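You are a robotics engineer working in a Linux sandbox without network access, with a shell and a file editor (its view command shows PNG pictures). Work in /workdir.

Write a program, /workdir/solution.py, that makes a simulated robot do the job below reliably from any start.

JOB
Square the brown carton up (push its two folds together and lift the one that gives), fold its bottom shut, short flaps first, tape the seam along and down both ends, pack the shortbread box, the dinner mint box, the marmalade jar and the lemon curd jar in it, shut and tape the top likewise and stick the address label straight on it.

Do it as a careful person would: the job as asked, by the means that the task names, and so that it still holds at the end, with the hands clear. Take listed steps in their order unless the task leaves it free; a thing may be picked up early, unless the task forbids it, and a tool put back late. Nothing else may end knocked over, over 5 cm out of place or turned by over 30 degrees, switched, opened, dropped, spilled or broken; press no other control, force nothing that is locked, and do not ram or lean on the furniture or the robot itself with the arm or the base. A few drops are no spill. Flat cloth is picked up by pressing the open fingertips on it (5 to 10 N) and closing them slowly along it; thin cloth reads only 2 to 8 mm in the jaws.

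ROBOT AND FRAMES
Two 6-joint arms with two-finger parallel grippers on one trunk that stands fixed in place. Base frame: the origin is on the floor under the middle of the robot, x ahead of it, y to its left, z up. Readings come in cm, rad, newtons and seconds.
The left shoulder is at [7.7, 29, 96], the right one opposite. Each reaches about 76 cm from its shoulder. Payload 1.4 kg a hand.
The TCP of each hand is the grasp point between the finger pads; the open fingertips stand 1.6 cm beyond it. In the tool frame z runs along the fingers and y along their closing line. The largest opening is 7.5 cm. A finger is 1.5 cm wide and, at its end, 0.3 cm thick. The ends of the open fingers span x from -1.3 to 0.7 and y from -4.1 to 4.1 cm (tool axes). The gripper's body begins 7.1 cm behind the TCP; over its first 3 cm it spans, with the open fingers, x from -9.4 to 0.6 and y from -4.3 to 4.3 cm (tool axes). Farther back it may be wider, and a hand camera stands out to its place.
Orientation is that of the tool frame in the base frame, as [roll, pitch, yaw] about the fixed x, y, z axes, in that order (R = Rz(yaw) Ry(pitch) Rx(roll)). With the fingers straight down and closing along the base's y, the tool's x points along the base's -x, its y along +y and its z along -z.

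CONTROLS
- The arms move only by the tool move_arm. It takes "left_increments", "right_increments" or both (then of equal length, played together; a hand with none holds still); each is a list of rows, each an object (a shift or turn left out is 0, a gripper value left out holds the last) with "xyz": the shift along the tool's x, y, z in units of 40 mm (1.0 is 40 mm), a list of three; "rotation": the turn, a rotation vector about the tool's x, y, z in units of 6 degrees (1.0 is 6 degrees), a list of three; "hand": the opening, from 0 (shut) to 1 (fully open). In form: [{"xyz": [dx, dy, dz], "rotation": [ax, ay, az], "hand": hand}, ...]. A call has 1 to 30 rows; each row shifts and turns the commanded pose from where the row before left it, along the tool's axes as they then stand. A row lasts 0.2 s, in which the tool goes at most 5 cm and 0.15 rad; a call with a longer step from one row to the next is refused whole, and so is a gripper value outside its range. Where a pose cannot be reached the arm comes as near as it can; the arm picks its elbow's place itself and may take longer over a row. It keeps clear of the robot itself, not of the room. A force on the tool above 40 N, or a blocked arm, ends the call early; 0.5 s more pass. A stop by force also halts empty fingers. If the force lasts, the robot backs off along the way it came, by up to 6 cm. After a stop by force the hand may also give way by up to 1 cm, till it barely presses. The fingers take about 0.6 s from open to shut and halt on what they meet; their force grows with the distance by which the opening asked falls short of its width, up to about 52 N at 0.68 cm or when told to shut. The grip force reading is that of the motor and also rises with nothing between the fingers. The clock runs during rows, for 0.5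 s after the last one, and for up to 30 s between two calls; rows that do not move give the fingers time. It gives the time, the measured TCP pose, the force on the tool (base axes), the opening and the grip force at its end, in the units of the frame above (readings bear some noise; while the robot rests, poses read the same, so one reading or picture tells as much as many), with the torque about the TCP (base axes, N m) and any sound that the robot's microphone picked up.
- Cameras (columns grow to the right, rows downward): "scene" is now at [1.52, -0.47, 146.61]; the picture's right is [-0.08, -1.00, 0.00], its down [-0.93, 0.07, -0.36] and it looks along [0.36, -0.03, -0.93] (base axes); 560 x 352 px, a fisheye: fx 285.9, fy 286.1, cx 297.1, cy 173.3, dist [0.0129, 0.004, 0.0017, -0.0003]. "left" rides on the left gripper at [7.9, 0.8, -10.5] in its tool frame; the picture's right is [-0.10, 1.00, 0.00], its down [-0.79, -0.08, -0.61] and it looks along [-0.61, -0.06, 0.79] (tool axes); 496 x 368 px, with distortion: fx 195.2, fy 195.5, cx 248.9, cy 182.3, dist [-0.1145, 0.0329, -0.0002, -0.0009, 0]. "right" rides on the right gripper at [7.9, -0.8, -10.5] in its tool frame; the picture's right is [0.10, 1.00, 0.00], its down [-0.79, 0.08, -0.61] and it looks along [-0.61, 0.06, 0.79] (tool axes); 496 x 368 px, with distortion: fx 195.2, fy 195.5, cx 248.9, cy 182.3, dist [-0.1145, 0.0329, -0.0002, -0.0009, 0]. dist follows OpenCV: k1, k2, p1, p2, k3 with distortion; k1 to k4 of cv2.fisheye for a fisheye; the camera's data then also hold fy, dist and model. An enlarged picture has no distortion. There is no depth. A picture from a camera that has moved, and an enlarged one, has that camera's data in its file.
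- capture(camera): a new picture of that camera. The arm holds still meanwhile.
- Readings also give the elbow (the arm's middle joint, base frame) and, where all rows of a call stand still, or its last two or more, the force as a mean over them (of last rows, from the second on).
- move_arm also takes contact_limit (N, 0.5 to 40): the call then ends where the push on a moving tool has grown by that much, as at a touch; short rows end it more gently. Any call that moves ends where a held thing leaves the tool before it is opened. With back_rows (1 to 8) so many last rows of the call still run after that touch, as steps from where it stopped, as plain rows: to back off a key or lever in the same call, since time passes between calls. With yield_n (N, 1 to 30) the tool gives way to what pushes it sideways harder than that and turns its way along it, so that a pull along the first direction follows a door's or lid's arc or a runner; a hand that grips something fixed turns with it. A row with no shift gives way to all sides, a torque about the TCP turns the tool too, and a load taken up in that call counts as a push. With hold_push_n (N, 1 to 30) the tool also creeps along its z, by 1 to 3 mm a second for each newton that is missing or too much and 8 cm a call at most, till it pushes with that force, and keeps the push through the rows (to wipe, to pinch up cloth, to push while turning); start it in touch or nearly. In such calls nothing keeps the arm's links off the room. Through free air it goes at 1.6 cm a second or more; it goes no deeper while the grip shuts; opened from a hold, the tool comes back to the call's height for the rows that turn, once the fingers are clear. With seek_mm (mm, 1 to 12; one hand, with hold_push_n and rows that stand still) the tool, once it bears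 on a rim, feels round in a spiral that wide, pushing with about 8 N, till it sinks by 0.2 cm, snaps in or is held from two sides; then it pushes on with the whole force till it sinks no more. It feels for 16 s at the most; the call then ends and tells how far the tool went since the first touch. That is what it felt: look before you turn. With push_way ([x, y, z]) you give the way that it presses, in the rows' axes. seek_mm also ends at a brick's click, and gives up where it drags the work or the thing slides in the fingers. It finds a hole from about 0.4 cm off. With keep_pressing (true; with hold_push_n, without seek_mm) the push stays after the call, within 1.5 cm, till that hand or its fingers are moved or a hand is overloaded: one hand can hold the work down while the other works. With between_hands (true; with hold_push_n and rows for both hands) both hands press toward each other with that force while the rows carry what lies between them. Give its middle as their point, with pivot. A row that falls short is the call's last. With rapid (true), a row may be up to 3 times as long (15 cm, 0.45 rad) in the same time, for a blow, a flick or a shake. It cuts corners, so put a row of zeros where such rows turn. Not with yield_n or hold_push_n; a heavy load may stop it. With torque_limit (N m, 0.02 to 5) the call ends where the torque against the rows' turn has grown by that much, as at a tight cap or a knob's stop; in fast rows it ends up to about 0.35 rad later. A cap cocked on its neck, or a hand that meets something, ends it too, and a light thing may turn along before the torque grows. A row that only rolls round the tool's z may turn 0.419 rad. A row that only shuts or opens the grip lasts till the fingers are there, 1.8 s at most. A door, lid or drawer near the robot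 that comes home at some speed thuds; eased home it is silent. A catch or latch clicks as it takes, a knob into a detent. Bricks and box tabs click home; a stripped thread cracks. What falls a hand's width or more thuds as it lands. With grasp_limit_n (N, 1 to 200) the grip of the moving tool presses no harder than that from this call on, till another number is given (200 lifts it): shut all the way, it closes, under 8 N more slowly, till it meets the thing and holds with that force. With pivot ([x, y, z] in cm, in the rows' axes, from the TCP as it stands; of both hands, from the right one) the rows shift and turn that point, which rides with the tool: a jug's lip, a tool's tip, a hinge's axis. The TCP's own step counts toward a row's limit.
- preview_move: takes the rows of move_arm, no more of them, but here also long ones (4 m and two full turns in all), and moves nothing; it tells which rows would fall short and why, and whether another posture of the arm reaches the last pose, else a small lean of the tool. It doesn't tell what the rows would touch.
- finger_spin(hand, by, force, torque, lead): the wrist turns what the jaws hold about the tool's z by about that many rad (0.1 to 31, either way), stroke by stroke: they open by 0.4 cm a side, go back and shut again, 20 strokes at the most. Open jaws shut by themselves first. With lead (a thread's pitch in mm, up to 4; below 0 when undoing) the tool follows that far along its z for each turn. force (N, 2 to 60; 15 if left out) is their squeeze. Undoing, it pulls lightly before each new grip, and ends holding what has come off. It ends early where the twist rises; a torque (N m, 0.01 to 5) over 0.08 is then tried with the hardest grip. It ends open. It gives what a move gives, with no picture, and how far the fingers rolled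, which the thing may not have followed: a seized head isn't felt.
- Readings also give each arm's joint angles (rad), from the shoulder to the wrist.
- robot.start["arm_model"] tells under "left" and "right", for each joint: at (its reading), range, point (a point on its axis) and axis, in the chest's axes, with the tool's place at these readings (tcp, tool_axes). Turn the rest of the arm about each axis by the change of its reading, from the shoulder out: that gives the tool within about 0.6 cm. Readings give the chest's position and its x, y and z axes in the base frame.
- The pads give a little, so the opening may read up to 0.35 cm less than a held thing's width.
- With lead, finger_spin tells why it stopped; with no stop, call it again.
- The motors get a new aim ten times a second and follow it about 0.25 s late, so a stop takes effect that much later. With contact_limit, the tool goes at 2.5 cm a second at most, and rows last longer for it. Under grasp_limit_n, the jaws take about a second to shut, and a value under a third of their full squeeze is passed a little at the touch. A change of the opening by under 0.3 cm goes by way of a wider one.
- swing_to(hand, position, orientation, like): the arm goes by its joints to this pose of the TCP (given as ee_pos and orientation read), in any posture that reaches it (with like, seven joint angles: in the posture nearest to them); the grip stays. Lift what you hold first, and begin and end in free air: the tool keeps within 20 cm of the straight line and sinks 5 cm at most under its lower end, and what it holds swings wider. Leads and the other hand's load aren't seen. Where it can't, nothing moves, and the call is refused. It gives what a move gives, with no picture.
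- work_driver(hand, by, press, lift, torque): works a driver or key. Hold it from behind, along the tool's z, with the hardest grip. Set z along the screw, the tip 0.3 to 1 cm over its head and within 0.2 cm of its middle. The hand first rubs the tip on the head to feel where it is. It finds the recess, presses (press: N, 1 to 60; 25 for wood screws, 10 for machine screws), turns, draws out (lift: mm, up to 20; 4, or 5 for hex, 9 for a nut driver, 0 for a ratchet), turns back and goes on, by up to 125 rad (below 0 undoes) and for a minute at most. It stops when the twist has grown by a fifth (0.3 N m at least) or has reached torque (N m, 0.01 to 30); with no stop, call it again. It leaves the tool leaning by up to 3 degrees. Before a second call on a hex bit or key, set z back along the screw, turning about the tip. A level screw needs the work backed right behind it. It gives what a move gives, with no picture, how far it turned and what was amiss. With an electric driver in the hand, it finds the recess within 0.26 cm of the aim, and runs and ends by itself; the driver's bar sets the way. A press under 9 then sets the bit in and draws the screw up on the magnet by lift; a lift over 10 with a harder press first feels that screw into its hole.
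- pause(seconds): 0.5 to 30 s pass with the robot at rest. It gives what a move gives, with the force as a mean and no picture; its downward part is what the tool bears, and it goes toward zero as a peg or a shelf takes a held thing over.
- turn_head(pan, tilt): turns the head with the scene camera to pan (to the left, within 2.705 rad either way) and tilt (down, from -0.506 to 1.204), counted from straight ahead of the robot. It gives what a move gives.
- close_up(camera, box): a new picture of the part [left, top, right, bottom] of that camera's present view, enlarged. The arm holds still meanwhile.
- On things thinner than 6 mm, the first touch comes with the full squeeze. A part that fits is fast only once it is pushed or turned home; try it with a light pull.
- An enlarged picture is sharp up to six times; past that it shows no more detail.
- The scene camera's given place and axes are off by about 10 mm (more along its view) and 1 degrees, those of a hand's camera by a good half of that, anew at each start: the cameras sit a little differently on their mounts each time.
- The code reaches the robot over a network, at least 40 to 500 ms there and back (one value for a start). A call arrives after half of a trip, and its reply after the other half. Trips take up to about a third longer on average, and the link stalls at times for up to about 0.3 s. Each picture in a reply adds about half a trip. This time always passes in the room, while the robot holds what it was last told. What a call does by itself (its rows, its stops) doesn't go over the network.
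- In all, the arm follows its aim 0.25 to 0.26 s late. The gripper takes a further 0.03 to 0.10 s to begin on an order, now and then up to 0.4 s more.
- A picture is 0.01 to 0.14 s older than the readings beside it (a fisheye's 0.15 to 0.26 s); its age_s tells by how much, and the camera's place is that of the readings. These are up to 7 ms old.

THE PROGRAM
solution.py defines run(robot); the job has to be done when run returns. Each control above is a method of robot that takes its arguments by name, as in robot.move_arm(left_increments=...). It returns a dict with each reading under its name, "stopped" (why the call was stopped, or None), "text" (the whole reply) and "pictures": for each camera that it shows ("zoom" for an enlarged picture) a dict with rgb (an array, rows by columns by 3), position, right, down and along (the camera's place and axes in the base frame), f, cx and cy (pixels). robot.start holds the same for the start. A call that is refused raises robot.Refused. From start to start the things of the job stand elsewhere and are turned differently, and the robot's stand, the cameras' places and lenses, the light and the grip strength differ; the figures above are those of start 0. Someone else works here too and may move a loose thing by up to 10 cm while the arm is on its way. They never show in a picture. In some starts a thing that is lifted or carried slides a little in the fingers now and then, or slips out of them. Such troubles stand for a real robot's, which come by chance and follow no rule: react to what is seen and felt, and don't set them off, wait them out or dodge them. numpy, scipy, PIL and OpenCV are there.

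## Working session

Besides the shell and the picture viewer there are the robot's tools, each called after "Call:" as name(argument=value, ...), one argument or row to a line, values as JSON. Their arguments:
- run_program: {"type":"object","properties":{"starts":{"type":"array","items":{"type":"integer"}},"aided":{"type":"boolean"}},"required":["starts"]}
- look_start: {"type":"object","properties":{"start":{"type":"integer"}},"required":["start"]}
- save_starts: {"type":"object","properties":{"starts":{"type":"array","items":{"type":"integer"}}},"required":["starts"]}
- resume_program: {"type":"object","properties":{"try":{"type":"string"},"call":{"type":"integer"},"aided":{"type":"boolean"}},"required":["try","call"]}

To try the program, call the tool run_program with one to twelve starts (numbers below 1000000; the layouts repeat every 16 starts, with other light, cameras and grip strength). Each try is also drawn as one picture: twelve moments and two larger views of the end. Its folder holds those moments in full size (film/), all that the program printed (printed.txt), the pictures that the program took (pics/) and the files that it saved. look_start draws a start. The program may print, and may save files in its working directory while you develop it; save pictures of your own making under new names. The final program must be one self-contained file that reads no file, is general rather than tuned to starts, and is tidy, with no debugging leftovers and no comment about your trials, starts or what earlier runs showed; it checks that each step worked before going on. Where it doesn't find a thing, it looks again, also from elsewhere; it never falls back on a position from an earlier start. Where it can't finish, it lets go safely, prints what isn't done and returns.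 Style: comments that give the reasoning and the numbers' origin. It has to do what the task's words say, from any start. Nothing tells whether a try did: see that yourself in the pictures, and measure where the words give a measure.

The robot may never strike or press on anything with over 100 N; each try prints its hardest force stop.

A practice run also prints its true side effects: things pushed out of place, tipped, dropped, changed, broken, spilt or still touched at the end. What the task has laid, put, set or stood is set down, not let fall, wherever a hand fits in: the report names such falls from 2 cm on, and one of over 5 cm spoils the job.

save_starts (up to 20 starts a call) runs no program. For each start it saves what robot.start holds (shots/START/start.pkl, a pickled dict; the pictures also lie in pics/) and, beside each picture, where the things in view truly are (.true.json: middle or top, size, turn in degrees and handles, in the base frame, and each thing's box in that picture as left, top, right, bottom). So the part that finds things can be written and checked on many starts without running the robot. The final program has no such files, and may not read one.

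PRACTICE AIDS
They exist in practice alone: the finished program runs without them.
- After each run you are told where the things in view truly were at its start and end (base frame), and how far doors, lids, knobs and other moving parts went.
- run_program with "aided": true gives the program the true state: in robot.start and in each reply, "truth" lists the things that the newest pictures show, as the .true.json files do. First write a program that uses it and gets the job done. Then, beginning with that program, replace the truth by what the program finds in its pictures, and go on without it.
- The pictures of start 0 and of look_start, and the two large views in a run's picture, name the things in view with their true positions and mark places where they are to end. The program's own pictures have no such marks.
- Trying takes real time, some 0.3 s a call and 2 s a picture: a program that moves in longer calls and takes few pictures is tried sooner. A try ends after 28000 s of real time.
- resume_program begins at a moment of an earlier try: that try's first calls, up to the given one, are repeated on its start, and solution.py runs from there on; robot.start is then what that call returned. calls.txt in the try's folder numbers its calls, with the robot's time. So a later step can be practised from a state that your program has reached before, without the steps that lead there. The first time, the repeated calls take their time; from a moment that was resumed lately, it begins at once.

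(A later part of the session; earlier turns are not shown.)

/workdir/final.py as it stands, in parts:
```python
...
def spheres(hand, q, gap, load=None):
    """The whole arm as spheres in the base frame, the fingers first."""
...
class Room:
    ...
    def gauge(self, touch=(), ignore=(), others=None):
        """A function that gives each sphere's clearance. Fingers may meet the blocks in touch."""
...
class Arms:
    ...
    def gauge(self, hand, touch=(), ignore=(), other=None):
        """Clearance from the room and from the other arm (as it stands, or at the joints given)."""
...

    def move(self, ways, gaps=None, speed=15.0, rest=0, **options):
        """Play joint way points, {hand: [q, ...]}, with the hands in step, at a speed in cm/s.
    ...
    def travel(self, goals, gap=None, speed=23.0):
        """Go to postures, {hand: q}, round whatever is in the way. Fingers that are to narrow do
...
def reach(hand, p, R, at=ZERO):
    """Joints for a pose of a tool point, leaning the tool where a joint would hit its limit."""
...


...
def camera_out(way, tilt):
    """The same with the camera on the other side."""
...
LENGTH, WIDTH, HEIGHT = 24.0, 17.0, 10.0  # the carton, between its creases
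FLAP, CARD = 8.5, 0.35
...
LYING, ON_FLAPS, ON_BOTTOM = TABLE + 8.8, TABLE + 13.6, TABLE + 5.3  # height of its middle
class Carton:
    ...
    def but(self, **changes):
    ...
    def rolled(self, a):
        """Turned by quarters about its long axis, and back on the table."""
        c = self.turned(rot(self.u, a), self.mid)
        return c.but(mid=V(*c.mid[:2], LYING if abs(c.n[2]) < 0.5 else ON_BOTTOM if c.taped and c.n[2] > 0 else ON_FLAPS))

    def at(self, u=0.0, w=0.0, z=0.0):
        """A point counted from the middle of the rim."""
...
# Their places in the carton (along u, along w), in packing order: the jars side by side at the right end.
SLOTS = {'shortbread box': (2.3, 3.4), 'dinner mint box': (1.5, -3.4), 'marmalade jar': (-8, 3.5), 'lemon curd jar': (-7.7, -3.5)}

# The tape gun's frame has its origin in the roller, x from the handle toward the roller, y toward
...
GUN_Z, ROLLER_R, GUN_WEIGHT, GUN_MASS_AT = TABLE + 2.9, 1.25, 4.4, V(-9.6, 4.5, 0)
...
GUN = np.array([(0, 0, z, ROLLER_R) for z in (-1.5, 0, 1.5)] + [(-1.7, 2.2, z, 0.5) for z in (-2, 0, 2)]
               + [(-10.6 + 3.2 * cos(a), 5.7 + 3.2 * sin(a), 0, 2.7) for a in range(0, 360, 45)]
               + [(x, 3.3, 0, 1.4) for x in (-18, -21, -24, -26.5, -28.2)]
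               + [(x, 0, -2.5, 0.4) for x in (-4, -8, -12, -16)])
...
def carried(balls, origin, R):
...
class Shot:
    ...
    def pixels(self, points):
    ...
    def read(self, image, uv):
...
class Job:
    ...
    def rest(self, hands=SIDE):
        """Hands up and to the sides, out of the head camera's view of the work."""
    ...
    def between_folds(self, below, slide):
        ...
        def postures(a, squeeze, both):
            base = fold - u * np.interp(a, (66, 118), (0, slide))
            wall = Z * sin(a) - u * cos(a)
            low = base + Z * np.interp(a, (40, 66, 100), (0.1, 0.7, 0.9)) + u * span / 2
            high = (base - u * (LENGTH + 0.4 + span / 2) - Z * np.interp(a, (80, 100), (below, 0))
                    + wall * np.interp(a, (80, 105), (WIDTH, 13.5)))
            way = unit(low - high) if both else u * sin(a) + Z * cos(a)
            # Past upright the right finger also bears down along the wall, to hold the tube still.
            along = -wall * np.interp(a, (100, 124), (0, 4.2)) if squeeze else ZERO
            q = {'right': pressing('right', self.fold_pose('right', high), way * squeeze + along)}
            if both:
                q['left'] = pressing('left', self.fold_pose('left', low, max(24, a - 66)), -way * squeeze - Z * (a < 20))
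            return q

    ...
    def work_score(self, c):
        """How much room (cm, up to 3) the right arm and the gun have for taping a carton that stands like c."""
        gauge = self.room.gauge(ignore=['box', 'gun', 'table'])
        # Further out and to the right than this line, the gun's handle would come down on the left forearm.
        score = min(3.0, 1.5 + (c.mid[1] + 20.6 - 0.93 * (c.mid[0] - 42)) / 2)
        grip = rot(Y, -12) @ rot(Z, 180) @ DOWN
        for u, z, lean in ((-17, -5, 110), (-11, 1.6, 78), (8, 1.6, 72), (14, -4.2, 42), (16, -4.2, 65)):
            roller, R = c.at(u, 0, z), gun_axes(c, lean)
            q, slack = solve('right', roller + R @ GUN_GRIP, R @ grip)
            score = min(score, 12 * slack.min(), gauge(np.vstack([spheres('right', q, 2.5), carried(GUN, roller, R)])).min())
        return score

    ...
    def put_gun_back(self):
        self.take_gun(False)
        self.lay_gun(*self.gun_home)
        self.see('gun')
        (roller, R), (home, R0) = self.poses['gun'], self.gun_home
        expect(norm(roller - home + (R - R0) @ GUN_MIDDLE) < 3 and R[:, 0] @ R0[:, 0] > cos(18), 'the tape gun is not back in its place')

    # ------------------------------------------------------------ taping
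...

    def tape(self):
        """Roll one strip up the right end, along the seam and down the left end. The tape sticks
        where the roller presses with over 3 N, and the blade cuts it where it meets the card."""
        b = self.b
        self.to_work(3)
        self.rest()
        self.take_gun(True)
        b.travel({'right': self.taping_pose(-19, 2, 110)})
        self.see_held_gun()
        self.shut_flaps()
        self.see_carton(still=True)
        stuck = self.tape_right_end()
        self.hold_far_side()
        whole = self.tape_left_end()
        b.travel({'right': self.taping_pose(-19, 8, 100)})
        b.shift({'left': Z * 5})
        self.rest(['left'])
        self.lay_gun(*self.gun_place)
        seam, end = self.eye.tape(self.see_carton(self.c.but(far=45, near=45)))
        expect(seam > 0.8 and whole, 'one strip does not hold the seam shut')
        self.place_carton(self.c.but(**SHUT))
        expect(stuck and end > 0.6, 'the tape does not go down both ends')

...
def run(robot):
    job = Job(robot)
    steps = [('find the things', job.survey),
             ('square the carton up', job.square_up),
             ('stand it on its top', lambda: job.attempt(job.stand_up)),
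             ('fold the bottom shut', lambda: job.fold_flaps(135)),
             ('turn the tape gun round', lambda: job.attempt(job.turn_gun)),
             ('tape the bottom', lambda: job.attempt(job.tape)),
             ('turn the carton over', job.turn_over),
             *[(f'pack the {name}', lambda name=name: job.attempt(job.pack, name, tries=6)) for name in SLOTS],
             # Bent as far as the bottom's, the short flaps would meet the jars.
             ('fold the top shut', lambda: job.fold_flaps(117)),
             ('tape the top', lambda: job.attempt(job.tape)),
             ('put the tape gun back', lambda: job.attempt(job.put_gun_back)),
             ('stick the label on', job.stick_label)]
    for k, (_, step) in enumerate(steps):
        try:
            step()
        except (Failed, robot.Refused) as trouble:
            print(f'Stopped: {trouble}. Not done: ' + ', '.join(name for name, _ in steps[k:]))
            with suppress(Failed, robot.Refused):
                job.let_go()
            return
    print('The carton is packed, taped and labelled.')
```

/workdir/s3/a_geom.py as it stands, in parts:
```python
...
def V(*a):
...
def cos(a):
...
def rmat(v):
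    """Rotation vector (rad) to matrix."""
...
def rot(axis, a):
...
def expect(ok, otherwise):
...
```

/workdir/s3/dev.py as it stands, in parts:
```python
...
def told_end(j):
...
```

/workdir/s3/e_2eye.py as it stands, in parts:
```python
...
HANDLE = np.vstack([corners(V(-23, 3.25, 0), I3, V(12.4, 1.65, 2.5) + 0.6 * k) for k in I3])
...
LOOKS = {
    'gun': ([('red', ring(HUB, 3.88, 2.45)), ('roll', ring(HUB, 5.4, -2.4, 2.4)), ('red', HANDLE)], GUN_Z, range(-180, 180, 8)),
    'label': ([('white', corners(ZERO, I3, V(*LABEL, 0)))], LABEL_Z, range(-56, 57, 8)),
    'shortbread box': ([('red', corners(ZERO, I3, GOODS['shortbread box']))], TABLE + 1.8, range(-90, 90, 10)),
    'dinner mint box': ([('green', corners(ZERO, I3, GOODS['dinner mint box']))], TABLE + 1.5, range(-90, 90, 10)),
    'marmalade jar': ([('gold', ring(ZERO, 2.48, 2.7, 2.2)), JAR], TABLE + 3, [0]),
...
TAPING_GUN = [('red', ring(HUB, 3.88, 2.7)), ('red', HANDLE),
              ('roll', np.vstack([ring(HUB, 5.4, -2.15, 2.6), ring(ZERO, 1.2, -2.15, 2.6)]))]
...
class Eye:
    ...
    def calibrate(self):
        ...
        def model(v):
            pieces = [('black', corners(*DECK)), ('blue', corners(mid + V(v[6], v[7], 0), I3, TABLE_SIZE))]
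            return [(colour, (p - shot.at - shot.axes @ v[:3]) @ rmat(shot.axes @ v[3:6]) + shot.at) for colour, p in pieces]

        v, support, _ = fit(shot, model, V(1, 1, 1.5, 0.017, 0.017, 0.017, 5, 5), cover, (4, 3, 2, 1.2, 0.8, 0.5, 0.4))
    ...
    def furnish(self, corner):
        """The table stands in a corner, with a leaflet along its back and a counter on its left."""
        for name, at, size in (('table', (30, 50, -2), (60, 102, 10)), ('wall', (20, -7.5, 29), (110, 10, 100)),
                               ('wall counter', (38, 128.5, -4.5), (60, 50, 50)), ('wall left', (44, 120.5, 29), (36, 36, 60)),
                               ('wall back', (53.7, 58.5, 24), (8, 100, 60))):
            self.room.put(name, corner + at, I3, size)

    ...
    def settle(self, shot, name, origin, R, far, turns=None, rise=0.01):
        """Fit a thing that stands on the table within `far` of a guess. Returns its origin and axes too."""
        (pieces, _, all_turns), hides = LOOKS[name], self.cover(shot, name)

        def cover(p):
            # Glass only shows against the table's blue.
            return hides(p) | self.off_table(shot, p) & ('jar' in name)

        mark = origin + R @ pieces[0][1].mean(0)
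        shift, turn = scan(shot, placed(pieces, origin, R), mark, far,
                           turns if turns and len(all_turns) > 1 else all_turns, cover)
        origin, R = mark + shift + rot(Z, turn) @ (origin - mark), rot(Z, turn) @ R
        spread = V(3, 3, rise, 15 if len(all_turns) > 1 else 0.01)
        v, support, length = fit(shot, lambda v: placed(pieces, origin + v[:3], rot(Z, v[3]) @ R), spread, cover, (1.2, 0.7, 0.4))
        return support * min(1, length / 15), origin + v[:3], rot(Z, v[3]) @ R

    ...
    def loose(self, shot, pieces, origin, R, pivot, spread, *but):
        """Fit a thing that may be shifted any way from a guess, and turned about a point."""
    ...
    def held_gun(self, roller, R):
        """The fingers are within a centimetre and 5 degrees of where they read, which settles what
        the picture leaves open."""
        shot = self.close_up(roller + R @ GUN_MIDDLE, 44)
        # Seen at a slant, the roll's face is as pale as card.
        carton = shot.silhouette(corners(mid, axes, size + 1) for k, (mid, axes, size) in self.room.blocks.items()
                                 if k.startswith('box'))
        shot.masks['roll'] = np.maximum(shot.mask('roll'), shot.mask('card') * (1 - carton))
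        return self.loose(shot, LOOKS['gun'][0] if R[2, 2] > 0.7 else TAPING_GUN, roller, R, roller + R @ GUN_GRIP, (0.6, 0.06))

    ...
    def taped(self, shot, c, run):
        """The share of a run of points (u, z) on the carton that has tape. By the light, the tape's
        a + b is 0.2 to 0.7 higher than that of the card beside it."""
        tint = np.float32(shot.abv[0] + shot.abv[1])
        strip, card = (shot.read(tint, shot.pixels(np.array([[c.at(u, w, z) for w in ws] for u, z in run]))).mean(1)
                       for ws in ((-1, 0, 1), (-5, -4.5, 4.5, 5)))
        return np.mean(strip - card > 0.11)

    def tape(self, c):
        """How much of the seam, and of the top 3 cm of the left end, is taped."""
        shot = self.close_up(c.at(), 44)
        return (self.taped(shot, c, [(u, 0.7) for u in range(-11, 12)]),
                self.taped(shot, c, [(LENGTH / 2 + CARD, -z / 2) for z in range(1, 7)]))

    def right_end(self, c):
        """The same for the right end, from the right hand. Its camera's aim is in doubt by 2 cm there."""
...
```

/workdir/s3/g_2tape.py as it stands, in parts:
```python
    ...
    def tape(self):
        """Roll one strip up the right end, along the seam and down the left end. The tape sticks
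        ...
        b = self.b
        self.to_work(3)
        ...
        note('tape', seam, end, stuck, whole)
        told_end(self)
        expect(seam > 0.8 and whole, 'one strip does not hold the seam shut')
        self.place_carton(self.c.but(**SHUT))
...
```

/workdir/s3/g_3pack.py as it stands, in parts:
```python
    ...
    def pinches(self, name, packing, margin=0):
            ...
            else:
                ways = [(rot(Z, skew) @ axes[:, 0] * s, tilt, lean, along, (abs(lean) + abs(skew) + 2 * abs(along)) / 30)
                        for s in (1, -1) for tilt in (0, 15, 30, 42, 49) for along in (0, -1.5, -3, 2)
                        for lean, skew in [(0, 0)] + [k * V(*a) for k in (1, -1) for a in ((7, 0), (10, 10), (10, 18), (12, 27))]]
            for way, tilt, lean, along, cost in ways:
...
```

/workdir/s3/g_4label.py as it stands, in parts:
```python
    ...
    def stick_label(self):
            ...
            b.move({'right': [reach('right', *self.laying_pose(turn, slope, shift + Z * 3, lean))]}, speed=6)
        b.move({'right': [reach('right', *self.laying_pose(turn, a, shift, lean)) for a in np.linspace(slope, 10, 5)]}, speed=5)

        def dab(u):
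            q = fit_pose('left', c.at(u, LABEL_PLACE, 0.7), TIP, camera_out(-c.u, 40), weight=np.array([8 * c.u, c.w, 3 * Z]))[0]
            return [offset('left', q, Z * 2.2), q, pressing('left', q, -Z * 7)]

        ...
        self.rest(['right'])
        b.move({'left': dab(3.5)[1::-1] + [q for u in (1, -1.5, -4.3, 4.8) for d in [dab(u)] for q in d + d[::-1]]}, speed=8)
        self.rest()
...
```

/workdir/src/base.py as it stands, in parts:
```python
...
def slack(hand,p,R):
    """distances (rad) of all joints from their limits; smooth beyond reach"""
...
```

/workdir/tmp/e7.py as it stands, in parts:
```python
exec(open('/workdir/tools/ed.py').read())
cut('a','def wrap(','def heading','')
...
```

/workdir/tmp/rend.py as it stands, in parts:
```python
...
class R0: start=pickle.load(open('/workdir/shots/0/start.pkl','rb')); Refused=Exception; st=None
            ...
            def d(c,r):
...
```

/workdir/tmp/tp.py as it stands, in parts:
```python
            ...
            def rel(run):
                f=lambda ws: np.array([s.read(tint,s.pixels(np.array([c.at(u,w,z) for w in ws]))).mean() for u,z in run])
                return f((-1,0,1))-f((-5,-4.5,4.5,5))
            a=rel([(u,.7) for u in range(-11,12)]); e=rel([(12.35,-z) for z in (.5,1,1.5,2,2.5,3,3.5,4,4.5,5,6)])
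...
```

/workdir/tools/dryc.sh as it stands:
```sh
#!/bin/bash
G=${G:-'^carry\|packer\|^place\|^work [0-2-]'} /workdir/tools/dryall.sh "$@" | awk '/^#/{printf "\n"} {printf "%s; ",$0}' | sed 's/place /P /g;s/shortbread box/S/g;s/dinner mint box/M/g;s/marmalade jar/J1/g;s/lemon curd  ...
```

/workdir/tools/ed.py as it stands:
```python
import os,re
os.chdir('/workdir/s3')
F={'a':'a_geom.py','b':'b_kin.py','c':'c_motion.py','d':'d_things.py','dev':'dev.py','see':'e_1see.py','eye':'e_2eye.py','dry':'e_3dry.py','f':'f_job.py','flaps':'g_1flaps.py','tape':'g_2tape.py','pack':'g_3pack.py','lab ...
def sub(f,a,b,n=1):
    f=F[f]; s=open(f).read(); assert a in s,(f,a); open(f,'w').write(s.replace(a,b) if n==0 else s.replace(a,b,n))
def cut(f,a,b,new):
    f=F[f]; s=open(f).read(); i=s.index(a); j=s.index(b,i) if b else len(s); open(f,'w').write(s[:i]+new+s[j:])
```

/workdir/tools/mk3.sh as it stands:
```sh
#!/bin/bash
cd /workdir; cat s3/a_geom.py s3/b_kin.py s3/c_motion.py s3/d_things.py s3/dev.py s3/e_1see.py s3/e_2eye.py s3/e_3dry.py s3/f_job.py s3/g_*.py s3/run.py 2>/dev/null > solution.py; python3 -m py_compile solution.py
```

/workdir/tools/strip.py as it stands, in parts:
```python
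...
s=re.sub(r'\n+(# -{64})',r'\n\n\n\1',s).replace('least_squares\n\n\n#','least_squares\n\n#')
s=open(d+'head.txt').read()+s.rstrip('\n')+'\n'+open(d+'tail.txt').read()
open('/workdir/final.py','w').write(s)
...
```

```bash
cd /workdir; cat > tmp/e8.py <<'E'
exec(open('/workdir/tools/ed.py').read())
cut('eye',"        strip, card = (shot.read(tint","    def tape(self, c)","""        strip, *card = (shot.read(tint, shot.pixels(np.array([[c.at(u, w, z) for w in ws] for u, z in run]))).mean(1)
                        for ws in ((-1, 0, 1), (-5, -4.5), (4.5, 5)))
        return np.mean(strip - np.maximum(*card) > 0.11)

""")
sub('tape',"        told_end(self)\n","")
sub('tape',"        expect(stuck and end > 0.6, 'the tape does not go down both ends')","        expect(stuck and end > 0.6 and self.right_end_taped(), 'the tape does not go down both ends')")
sub('tape',"    def tape(self):",'''    def right_end_taped(self):
        """That end faces away from the head, so the right hand looks at it, if it has room to."""
        c, share = self.c, 1.0
        way = rot(Z, -45) @ c.u
        with suppress(Failed):
            self.b.travel({'right': reach('right', c.at(-LENGTH / 2 - CARD, 0, 10) - way * 10, camera_out(way, 40))})
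            share = self.eye.right_end(c)
        self.rest()
        return share > 0.5

    def tape(self):''')
# long lines
sub('d',"""        return c.but(mid=V(*c.mid[:2], LYING if abs(c.n[2]) < 0.5 else ON_BOTTOM if c.taped and c.n[2] > 0 else ON_FLAPS))""",
"""        height = LYING if abs(c.n[2]) < 0.5 else ON_BOTTOM if c.taped and c.n[2] > 0 else ON_FLAPS
        return c.but(mid=V(*c.mid[:2], height))""")
sub('d',"(1.5, -3.4), 'marmalade","(1.5, -3.4),\n         'marmalade")
sub('eye',"('red', HANDLE)], GUN_Z, range","('red', HANDLE)],\n            GUN_Z, range")
sub('eye',"rmat(shot.axes @ v[3:6]) + shot.at) for colour","rmat(shot.axes @ v[3:6]) + shot.at)\n                    for colour")
sub('eye',"(60, 50, 50)), ('wall left'","(60, 50, 50)),\n                               ('wall left'")
sub('eye',"rot(Z, v[3]) @ R), spread, cover, (1.2","rot(Z, v[3]) @ R), spread, cover,\n                                 (1.2")
sub('eye',"        return self.loose(shot, LOOKS['gun'][0] if R[2, 2] > 0.7 else TAPING_GUN, roller","        pieces = LOOKS['gun'][0] if R[2, 2] > 0.7 else TAPING_GUN\n        return self.loose(shot, pieces, roller")
sub('f',"max(24, a - 66)), -way * squeeze","max(24, a - 66)),\n                                     -way * squeeze")
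sub('f',"            score = min(score, 12 * slack.min(), gauge(np.vstack([spheres('right', q, 2.5), carried(GUN, roller, R)])).min())",
"            body = np.vstack([spheres('right', q, 2.5), carried(GUN, roller, R)])\n            score = min(score, 12 * slack.min(), gauge(body).min())")
sub('tape',"cos(18), 'the tape gun is not back","cos(18),\n               'the tape gun is not back")
sub('pack',"""                ways = [(rot(Z, skew) @ axes[:, 0] * s, tilt, lean, along, (abs(lean) + abs(skew) + 2 * abs(along)) / 30)
""","""                askew = [(0, 0)] + [k * V(*a) for k in (1, -1) for a in ((7, 0), (10, 10), (10, 18), (12, 27))]
                ways = [(rot(Z, skew) @ axes[:, 0] * s, tilt, lean, along,
                         (abs(lean) + abs(skew) + 2 * abs(along)) / 30)
""")
sub('pack',"for lean, skew in [(0, 0)] + [k * V(*a) for k in (1, -1) for a in ((7, 0), (10, 10), (10, 18), (12, 27))]]","for lean, skew in askew]")
sub('label',"shift, lean)) for a in np.linspace(slope, 10, 5)]}","shift, lean))\n                          for a in np.linspace(slope, 10, 5)]}")
sub('label',"camera_out(-c.u, 40), weight=","camera_out(-c.u, 40),\n                         weight=")
sub('label',"        b.move({'left': dab(3.5)[1::-1] + [q for u in (1, -1.5, -4.3, 4.8) for d in [dab(u)] for q in d + d[::-1]]}, speed=8)",
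"        dabs = [dab(u) for u in (1, -1.5, -4.3, 4.8)]\n        b.move({'left': dab(3.5)[1::-1] + [q for d in dabs for q in d + d[::-1]]}, speed=8)")
s=open('tail.txt').read().replace("except (Failed, robot.Refused) as trouble:","except Exception as trouble:  # whatever it is, the hands are to end empty and clear").replace("suppress(Failed, robot.Refused)","suppress(Exception)"); open('tail.txt','w').write(s)
E
python3 tmp/e8.py; tools/mk3.sh; python3 tmp/rend.py | awk '{print $1,$2,$3,$(NF-3),$(NF-2),$(NF-1),$NF}' | tr '\n' ';'; python3 tools/strip.py; sed -i 's/return f((-1,0,1))-f((-5,-4.5,4.5,5))/return f((-1,0,1))-np.maximum(f((-5,-4.5)),f((4.5,5)))/' tmp/tp.py; python3 tmp/tp.py | awk '{m=999; for(i=NF-10;i<=NF-5;i++) if($i<m) m=$i; printf "%s:%s:%s ",substr($1,10),$(NF-13),m}'; W=70 G='FAILED\|CRASH\|AGAIN\|DONE\|^carry' tools/dryc.sh 0 4 8 5 6 15
```

```text
51 150 1.0 bare 0.0 [1. 1.];51 329 1.0 bare None [1. 1.];53 164 1.0 bare 0.0 [1. 0.3];53 221 1.0 bare 0.0 [1. 1.];53 462 1.0 bare None [1. 1.];56 167 1.0 bare 0.0 [1. 1.];56 343 1.0 bare None [1. 1.];57 197 1.0 bare 0.0 [1. 1.];57 364 1.0 bare None [1. 1.];57 417 1.0 bare None [1. 1.];58 161 1.0 bare 0.0 [1. 1.];58 310 1.0 bare None [1. 1.];59 164 1.0 bare 0.0 [1. 1.];59 322 1.0 bare None [1. 1.];60 258 1.0 bare 0.0 [1. 1.];60 459 1.0 bare None [1. 1.];61 206 1.0 bare 0.0 [1. 1.];61 416 1.0 bare None [1. 1.];63 157 1.0 bare 0.0 [1. 1.];63 352 1.0 bare None [1. 1.];64 192 1.0 bare 0.0 [1. 1.];64 414 1.0 bare None [1. 1.];65 187 1.0 bare 0.0 [1. 1.];65 353 1.0 bare None [1. 1.];2277 lines, longest 120 over 120: 0
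26:0.57:51 26:0.60:45 27:0.61:53 27:0.56:42 28:0.59:54 28:0.59:-1 29:0.66:53 29:0.62:44 31:0.53:68 31:0.56:49 32:0.65:58 32:0.68:50 36:0.61:58 36:0.67:38 37:0.61:58 37:0.60:40 20:0.56:54 20:0.61:36 34:0.57:56 34:0.63:41 35:0.68:53 35:0.69:46 35:0.69:45 35:0.69:45 38:0.62:58 38:0.59:49 39:0.50:53 39:0.54:43 40:0.61:55 40:0.66:36 41:0.68:60 44:0.61:55 44:0.64:0 46:0.67:52 46:-0.01:47 48:0.60:57 49:0.51:52 49:0.49:21 49:0.49:21 49:0.49:22 
#0 dry ok 781 s 319 calls; c [46 2] 87 0.09 TT; c [44 -16] 127 0.18 Tp; c [44 -8] 87 0.17 Tp; c [40 -10] 87 0.14 Tp; c [44 -16] 128 0.18 Tp; c [44 -2] 128 0.18 Tp; DONE; 
#4 dry ok 727 s 281 calls; c [38 -10] 83 0.12 pT; c [38 -8] 83 0.16 pT; c [40 -14] 127 0.18 Tp; c [38 -8] 87 0.16 Tp; c [28 0] 87 0.08 pT; c [36 -16] 125 0.16 pp; c [36 -10] 125 0.16 pp; DONE; 
#8 dry ok 698 s 274 calls; c [38 -6] 83 0.13 TT; c [40 -14] 127 0.18 Tp; c [38 -10] 87 0.13 Tp; c [32 -8] 87 0.12 Tp; c [40 -4] 138 0.16 pp; DONE; 
#5 dry ok 755 s 292 calls; c [36 -10] 83 0.13 pT; c [40 -16] 125 0.18 Tp; c [38 -12] 87 0.13 Tp; c [36 -24] 87 0.16 Tp; c [44 -10] 134 0.18 Tp; c [44 -4] 134 0.18 Tp; DONE; 
#6 dry ok 765 s 312 calls; c [36 0] 87 0.12 TT; c [40 -16] 125 0.18 Tp; c [40 -8] 87 0.17 Tp; c [42 -8] 87 0.13 Tp; c [40 -16] 126 0.18 Tp; c [40 0] 126 0.18 Tp; DONE; 
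#15 dry ok 717 s 277 calls; c [42 -12] 83 0.12 Tp; c [38 -12] 83 0.12 TT; c [40 -16] 125 0.18 TT; c [38 -12] 87 0.14 Tp; c [34 -12] 87 0.12 Tp; c [40 -18] 124 0.18 Tp; DONE; 
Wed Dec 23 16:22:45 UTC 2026
```

```bash
cd /workdir && python3 tools/strip.py && cp solution.py solution_dev_last.py && cp final.py solution.py && wc -l solution.py && python3 -c "import ast;ast.parse(open('solution.py').read())" && head -60 solution.py && tail -80 solution.py
```

```text
2277 lines, longest 120 over 120: 0
2276 solution.py
"""Square a carton up, tape its bottom, pack four things, tape its top and label it.

The file goes from geometry, a model of the arms and ways to move them, through models of the things
and the means to see them, to the steps of the job (class Job) and run(). The joints are soft, so a
force is made by telling an arm to go further than it can. Every step is checked by a picture, a
sound or the arms' readings, and is tried again from a fresh look if it failed.
"""
import math
from contextlib import suppress
from itertools import product

import cv2
import numpy as np
from scipy.optimize import least_squares

# ---------------------------------------------------------------- geometry
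# Lengths are in cm and forces in N. Angles are in degrees, except for joints.

X, Y, Z = np.eye(3)
I3 = np.eye(3)
ZERO = np.zeros(3)
norm = np.linalg.norm


def V(*a):
    return np.array(a, float)


def unit(v):
    return v / norm(v)


def cross(a, b):
    return V(a[1] * b[2] - a[2] * b[1], a[2] * b[0] - a[0] * b[2], a[0] * b[1] - a[1] * b[0])


def sin(a):
    return math.sin(math.radians(a))


def cos(a):
    return math.cos(math.radians(a))


def heading(a):
    """The level direction at azimuth a."""
    return V(cos(a), sin(a), 0)


def azimuth(v):
    return math.degrees(math.atan2(v[1], v[0]))


def rmat(v):
    """Rotation vector (rad) to matrix."""
    return cv2.Rodrigues(np.array(v, float))[0]


def rvec(R):
    """Matrix to rotation vector (rad), exact for small turns too."""
        b.move({'right': [offset('right', q, Z * z - way * z / 3) for z in (2, 5, 9, 13)]}, speed=8)

    def take_label(self):
        """Hold the label 3 cm over its place. If it is gone from the feeder, an earlier pinch has got it."""
        b = self.b
        if self.label_turn is None or self.eye.confirm('label', *self.poses['label'])[0] > 0.55:
            self.see('label')
            self.peel_label()
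        b.load['right'] = carried(np.array([(0, 0, z, 3.5) for z in (4, 9)]), ZERO, self.label_turn.T @ rot(Z, 90))
        try:
            b.travel({'right': reach('right', *self.laying_pose(self.label_turn, 58, Z * 3))})
        finally:
            b.load['right'] = None
        expect(self.see_held_label(58)[0] > 0.4, 'the label is not in the hand')

    def see_held_label(self, slope):
        along = self.c.u * cos(slope) - Z * sin(slope)
        guess = self.held_end(slope) + Z * 3 + along * LABEL_PINCH
        found = self.eye.label(guess, frame(cross(along, cross(Z, along)), along))
        return found

    def stick_label(self):
        """Set the label's free end down first, then lower the held end along its arc. The left hand
        presses it on, so that it leaves the right one's finger, and dabs it down all along."""
        self.see_carton()
        self.attempt(self.take_label, tries=4)
        b, c, turn = self.b, self.c, self.label_turn
        slope, shift, lean = 58, ZERO, I3
        for _ in range(2):
            support, mid, axes = self.see_held_label(slope)
            if support > 0.5:
                shift = shift + self.held_end(slope) + Z * 3 - (mid - axes[:, 0] * LABEL_PINCH)
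                lean = rmat(cross(axes[:, 1], cross(Z, c.u))) @ lean
                slope = np.clip(math.degrees(math.asin(-axes[2, 0])), 45, 70)
            b.move({'right': [reach('right', *self.laying_pose(turn, slope, shift + Z * 3, lean))]}, speed=6)
        b.move({'right': [reach('right', *self.laying_pose(turn, a, shift, lean))
                          for a in np.linspace(slope, 10, 5)]}, speed=5)

        def dab(u):
            q = fit_pose('left', c.at(u, LABEL_PLACE, 0.7), TIP, camera_out(-c.u, 40),
                         weight=np.array([8 * c.u, c.w, 3 * Z]))[0]
            return [offset('left', q, Z * 2.2), q, pressing('left', q, -Z * 7)]

        b.travel({'left': offset('left', dab(3.5)[0], Z * 2)}, 4)
        b.move({'left': dab(3.5)}, speed=6)
        b.grip('right', 1.2)
        b.move({'right': [offset('right', b.told['right'], by) for by in (-c.u * 2.5, Z * 4 - c.u * 7)]}, speed=5)
        self.rest(['right'])
        dabs = [dab(u) for u in (1, -1.5, -4.3, 4.8)]
        b.move({'left': dab(3.5)[1::-1] + [q for d in dabs for q in d + d[::-1]]}, speed=8)
        self.rest()
        c = self.see_carton()
        support, mid, axes = self.eye.label(c.at(0, LABEL_PLACE, 0.7), c.axes)
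        expect(support > 0.4 and axes[:, 0] @ c.u > cos(8), 'the label is not seen straight on the carton')


def run(robot):
    job = Job(robot)
    steps = [('find the things', job.survey),
             ('square the carton up', job.square_up),
             ('stand it on its top', lambda: job.attempt(job.stand_up)),
             ('fold the bottom shut', lambda: job.fold_flaps(135)),
             ('turn the tape gun round', lambda: job.attempt(job.turn_gun)),
             ('tape the bottom', lambda: job.attempt(job.tape)),
             ('turn the carton over', job.turn_over),
             *[(f'pack the {name}', lambda name=name: job.attempt(job.pack, name, tries=6)) for name in SLOTS],
             # Bent as far as the bottom's, the short flaps would meet the jars.
             ('fold the top shut', lambda: job.fold_flaps(117)),
             ('tape the top', lambda: job.attempt(job.tape)),
             ('put the tape gun back', lambda: job.attempt(job.put_gun_back)),
             ('stick the label on', job.stick_label)]
    for k, (_, step) in enumerate(steps):
        try:
            step()
        except Exception as trouble:  # whatever it is, the hands are to end empty and clear
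            print(f'Stopped: {trouble}. Not done: ' + ', '.join(name for name, _ in steps[k:]))
            with suppress(Exception):
                job.let_go()
            return
    print('The carton is packed, taped and labelled.')
```

Call:
run_program(
  starts=[66,67,68,69,70,71,72,73,74,75],
)

```text
start 66: the program ran to its end; ended at 928 s after 373 calls; force stops 0; side effects: none; picture: runs/082_start66/film.png
truly, at the start (base frame, cm): brown carton middle [33.3, -10.4, 74.2], turned -95.0 degrees; shortbread box middle [48.2, 17.4, 75.8], turned -81.0 degrees; brown carton inside top [28.9, -10.0, 82.8], turned -95.0 degrees; dinner mint box middle [51.0, 4.6, 75.5], turned 162.0 degrees; marmalade jar middle [31.3, 9.2, 77.0], turned -65.0 degrees; lemon curd jar middle [39.3, 24.4, 77.0], turned 80.0 degrees; address label middle [59.4, -34.4, 81.5], turned -74.0 degrees; brown carton back wall middle [31.8, -27.3, 75.2], turned to 178.0 degrees (shut 90.0, open 0.0); brown carton back top flap middle [41.1, -28.2, 75.2], turned to 0.0 degrees (shut 90.0, open 0.0); brown carton back bottom flap middle [22.4, -26.5, 75.2], turned to 0.0 degrees (shut 90.0, open 0.0); brown carton left wall middle [33.6, -6.9, 74.9], turned to 2.0 degrees (shut 90.0, open 0.0); brown carton front top flap middle [42.6, -11.3, 74.2], turned to 0.0 degrees (shut 90.0, open 0.0); brown carton front bottom flap middle [24.0, -9.6, 74.2], turned to 0.0 degrees (shut 90.0, open 0.0); brown carton left top flap middle [42.6, -7.7, 74.9], turned to 0.0 degrees (shut 90.0, open 0.0); brown carton left bottom flap middle [24.7, -6.1, 74.9], turned to 0.0 degrees (shut 90.0, open 0.0); microwave timer dial middle [48.0, 36.6, 100.7], turned to 0.0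 degrees (shut 0.0, open 300.0)
truly, at the end (base frame, cm): brown carton middle [45.3, -15.5, 79.2], turned -59.0 degrees; lemon curd jar middle [39.1, -28.3, 77.7], turned 32.0 degrees; address label middle [35.6, -22.5, 84.5], turned 31.0 degrees; microwave timer dial middle [48.0, 36.6, 100.7], turned to 0.0 degrees (shut 0.0, open 300.0); microwave power dial middle [48.0, 36.6, 110.4], turned to 180.0 degrees (shut 0.0, open 180.0); brown carton right top flap middle [42.0, -26.9, 83.9], turned to 89.8 degrees (shut 90.0, open 0.0); brown carton back top flap middle [34.3, -22.5, 84.3], turned to 90.1 degrees (shut 90.0, open 0.0); microwave door middle [50.8, 59.6, 105.1], turned to 0.0 degrees (shut 0.0, open 100.0); brown carton back wall middle [30.6, -24.7, 79.2], turned to 90.7 degrees (shut 90.0, open 0.0); brown carton right wall middle [44.3, -30.5, 79.2], turned to 89.3 degrees (shut 90.0, open 0.0); red tape gun middle [42.8, -51.7, 76.9], turned 8.0 degrees; brown carton front top flap middle [41.6, -17.8, 84.3], turned to 90.1 degrees (shut 90.0, open 0.0); brown carton left top flap middle [33.9, -13.4, 83.9], turned to 89.8 degrees (shut 90.0, open 0.0); top sink unit drawer middle [54.6, 59.5, 78.8], slid to 0.0 (shut 0.0, open 47.5); brown carton left wall middle [31.6, -9.7, 79.2], turned to 89.3 degrees (shut 90.0, open 0.0); brown carton left bottom flap middle [33.9, -13.4, 74.5], turned to 89.7 degrees (shut 90.0, open 0.0)
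truly, parts that move: brown carton back wall turns from 90 (shut) to 0 (open) degrees: 178 at the start, 45 to 178 on the way, 90.7 at the end; brown carton back top flap turns from 90 (shut) to 0 (open) degrees: 0 at the start, -0.2 to 90.3 on the way, 90.1 at the end; brown carton back bottom flap turns from 90 (shut) to 0 (open) degrees: 0 at the start, -1.5 to 90.2 on the way, 90 at the end; brown carton left wall turns from 90 (shut) to 0 (open) degrees: 2 at the start, 2 to 135 on the way, 89.3 at the end; brown carton front top flap turns from 90 (shut) to 0 (open) degrees: 0 at the start, -0.2 to 90.3 on the way, 90.1 at the end; brown carton front bottom flap turns from 90 (shut) to 0 (open) degrees: 0 at the start, -1.5 to 90.3 on the way, 90 at the end; brown carton left top flap turns from 90 (shut) to 0 (open) degrees: 0 at the start, 0 to 124.2 on the way, 89.8 at the end; brown carton left bottom flap turns from 90 (shut) to 0 (open) degrees: 0 at the start, 0 to 148.8 on the way, 89.7 at the end
Trying again: a pose is out of reach
The carton is packed, taped and labelled.

start 67: the program ran to its end; ended at 898 s after 386 calls; force stops 0; side effects: none; picture: runs/082_start67/film.png
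truly, at the start (base frame, cm): brown carton middle [43.6, -7.4, 74.2], turned -98.0 degrees; shortbread box middle [39.6, 16.1, 75.8], turned 178.0 degrees; brown carton inside top [39.2, -6.7, 82.8], turned -98.0 degrees; dinner mint box middle [63.6, 9.5, 75.5], turned 110.0 degrees; marmalade jar middle [58.4, 21.0, 77.0], turned 179.0 degrees; lemon curd jar middle [40.1, 25.7, 77.0], turned 11.0 degrees; address label middle [67.1, -29.1, 81.5], turned -84.0 degrees; brown carton back bottom flap middle [31.9, -22.8, 75.2], turned to 0.0 degrees (shut 90.0, open 0.0); brown carton front bottom flap middle [34.4, -6.0, 74.2], turned to 0.0 degrees (shut 90.0, open 0.0); brown carton left bottom flap middle [35.3, -2.6, 74.9], turned to 0.0 degrees (shut 90.0, open 0.0); brown carton back wall middle [41.2, -24.2, 75.2], turned to 178.0 degrees (shut 90.0, open 0.0); microwave timer dial middle [53.0, 41.7, 100.7], turned to 0.0 degrees (shut 0.0, open 300.0); brown carton left wall middle [44.2, -3.9, 74.9], turned to 2.0 degrees (shut 90.0, open 0.0); microwave power dial middle [53.0, 41.7, 110.4], turned to 180.0 degrees (shut 0.0, open 180.0); brown carton back top flap middle [50.4, -25.5, 75.2], turned to 0.0 degrees (shut 90.0, open 0.0); brown carton front top flap middle [52.9, -8.7, 74.2], turned to 0.0 degrees (shut 90.0, open 0.0)
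truly, at the end (base frame, cm): brown carton middle [48.8, -11.3, 79.2], turned -54.0 degrees; lemon curd jar middle [34.1, -12.2, 77.7], turned 77.0 degrees; address label middle [39.4, -19.1, 84.5], turned 37.0 degrees; microwave timer dial middle [53.0, 41.7, 100.7], turned to 0.0 degrees (shut 0.0, open 300.0); microwave power dial middle [53.0, 41.7, 110.4], turned to 180.0 degrees (shut 0.0, open 180.0); brown carton back top flap middle [38.3, -19.1, 84.3], turned to 90.0 degrees (shut 90.0, open 0.0); brown carton back wall middle [34.8, -21.6, 79.2], turned to 90.9 degrees (shut 90.0, open 0.0); brown carton right top flap middle [46.3, -22.9, 83.9], turned to 89.8 degrees (shut 90.0, open 0.0); microwave door middle [55.8, 64.6, 105.1], turned to 0.0 degrees (shut 0.0, open 100.0); brown carton right wall middle [48.9, -26.3, 79.2], turned to 89.1 degrees (shut 90.0, open 0.0); red tape gun middle [53.3, -45.6, 76.9], turned 6.0 degrees; brown carton front top flap middle [45.3, -13.8, 84.3], turned to 90.0 degrees (shut 90.0, open 0.0); brown carton back bottom flap middle [38.3, -19.1, 74.2], turned to 90.0 degrees (shut 90.0, open 0.0); brown carton left top flap middle [37.2, -10.0, 83.9], turned to 89.8 degrees (shut 90.0, open 0.0); brown carton left wall middle [34.7, -6.5, 79.2], turned to 89.1 degrees (shut 90.0, open 0.0); top sink unit drawer middle [59.6, 64.5, 78.8], slid to 0.0 (shut 0.0, open 47.5)
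truly, parts that move: brown carton back bottom flap turns from 90 (shut) to 0 (open) degrees: 0 at the start, -1.5 to 90.3 on the way, 90 at the end; brown carton front bottom flap turns from 90 (shut) to 0 (open) degrees: 0 at the start, -1.5 to 90.1 on the way, 90 at the end; brown carton left bottom flap turns from 90 (shut) to 0 (open) degrees: 0 at the start, 0 to 134.4 on the way, 89.7 at the end; brown carton back wall turns from 90 (shut) to 0 (open) degrees: 178 at the start, 45 to 178 on the way, 90.9 at the end; microwave timer dial turns from 0 (shut) to 300 (open) degrees: 0 at the start, 0 to 0 on the way, 0 at the end; brown carton left wall turns from 90 (shut) to 0 (open) degrees: 2 at the start, 2 to 135 on the way, 89.1 at the end; microwave power dial turns from 0 (shut) to 180 (open) degrees: 180 at the start, 180 to 180 on the way, 180 at the end; brown carton back top flap turns from 90 (shut) to 0 (open) degrees: 0 at the start, -0.1 to 90.2 on the way, 90 at the end
The carton is packed, taped and labelled.

start 68: the program ran to its end; ended at 1078 s after 543 calls; force stops 0; side effects: none; picture: runs/082_start68/film.png
truly, at the start (base frame, cm): brown carton middle [29.4, -4.1, 74.2], turned -89.0 degrees; shortbread box middle [37.1, 20.9, 75.8], turned 102.0 degrees; brown carton inside top [24.9, -4.1, 82.8], turned -89.0 degrees; dinner mint box middle [56.4, -5.9, 75.5], turned 73.0 degrees; marmalade jar middle [45.8, 24.8, 77.0], turned -80.0 degrees; lemon curd jar middle [28.7, 21.1, 77.0], turned -16.0 degrees; address label middle [58.9, -28.2, 81.5], turned -85.0 degrees; brown carton left wall middle [29.4, -0.5, 74.9], turned to 2.0 degrees (shut 90.0, open 0.0); brown carton left bottom flap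 middle [20.4, -0.6, 74.9], turned to 0.0 degrees (shut 90.0, open 0.0); brown carton front bottom flap middle [20.0, -4.1, 74.2], turned to 0.0 degrees (shut 90.0, open 0.0); brown carton back wall middle [29.6, -21.0, 75.2], turned to 178.0 degrees (shut 90.0, open 0.0); brown carton left top flap middle [38.4, -0.5, 74.9], turned to 0.0 degrees (shut 90.0, open 0.0); brown carton back bottom flap middle [20.2, -21.1, 75.2], turned to 0.0 degrees (shut 90.0, open 0.0); brown carton front top flap middle [38.8, -4.0, 74.2], turned to 0.0 degrees (shut 90.0, open 0.0); microwave timer dial middle [43.0, 41.7, 100.7], turned to 0.0 degrees (shut 0.0, open 300.0); brown carton back top flap middle [38.9, -21.0, 75.2], turned to 0.0 degrees (shut 90.0, open 0.0)
truly, at the end (base frame, cm): brown carton middle [42.1, -8.9, 79.2], turned -55.0 degrees; lemon curd jar middle [37.3, -23.4, 77.7], turned 14.0 degrees; address label middle [32.8, -16.6, 84.5], turned 35.0 degrees; microwave timer dial middle [43.0, 41.7, 100.7], turned to 0.0 degrees (shut 0.0, open 300.0); microwave power dial middle [43.0, 41.7, 110.4], turned to 180.0 degrees (shut 0.0, open 180.0); microwave door middle [45.8, 64.6, 105.1], turned to 0.0 degrees (shut 0.0, open 100.0); red tape gun middle [36.1, -50.2, 76.9], turned 15.0 degrees; brown carton right top flap middle [39.5, -20.5, 83.9], turned to 89.8 degrees (shut 90.0, open 0.0); brown carton back top flap middle [31.6, -16.6, 84.3], turned to 89.8 degrees (shut 90.0, open 0.0); brown carton right wall middle [42.0, -24.0, 79.2], turned to 89.1 degrees (shut 90.0, open 0.0); brown carton back wall middle [28.0, -19.1, 79.2], turned to 90.9 degrees (shut 90.0, open 0.0); brown carton front top flap middle [38.6, -11.4, 84.3], turned to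 90.1 degrees (shut 90.0, open 0.0); top sink unit drawer middle [49.6, 64.5, 78.8], slid to 0.0 (shut 0.0, open 47.5); brown carton left top flap middle [30.6, -7.5, 83.9], turned to 89.8 degrees (shut 90.0, open 0.0); brown carton front bottom flap middle [38.6, -11.4, 74.2], turned to 90.0 degrees (shut 90.0, open 0.0); label feeder middle [61.5, -28.0, 77.7], turned -85.0 degrees
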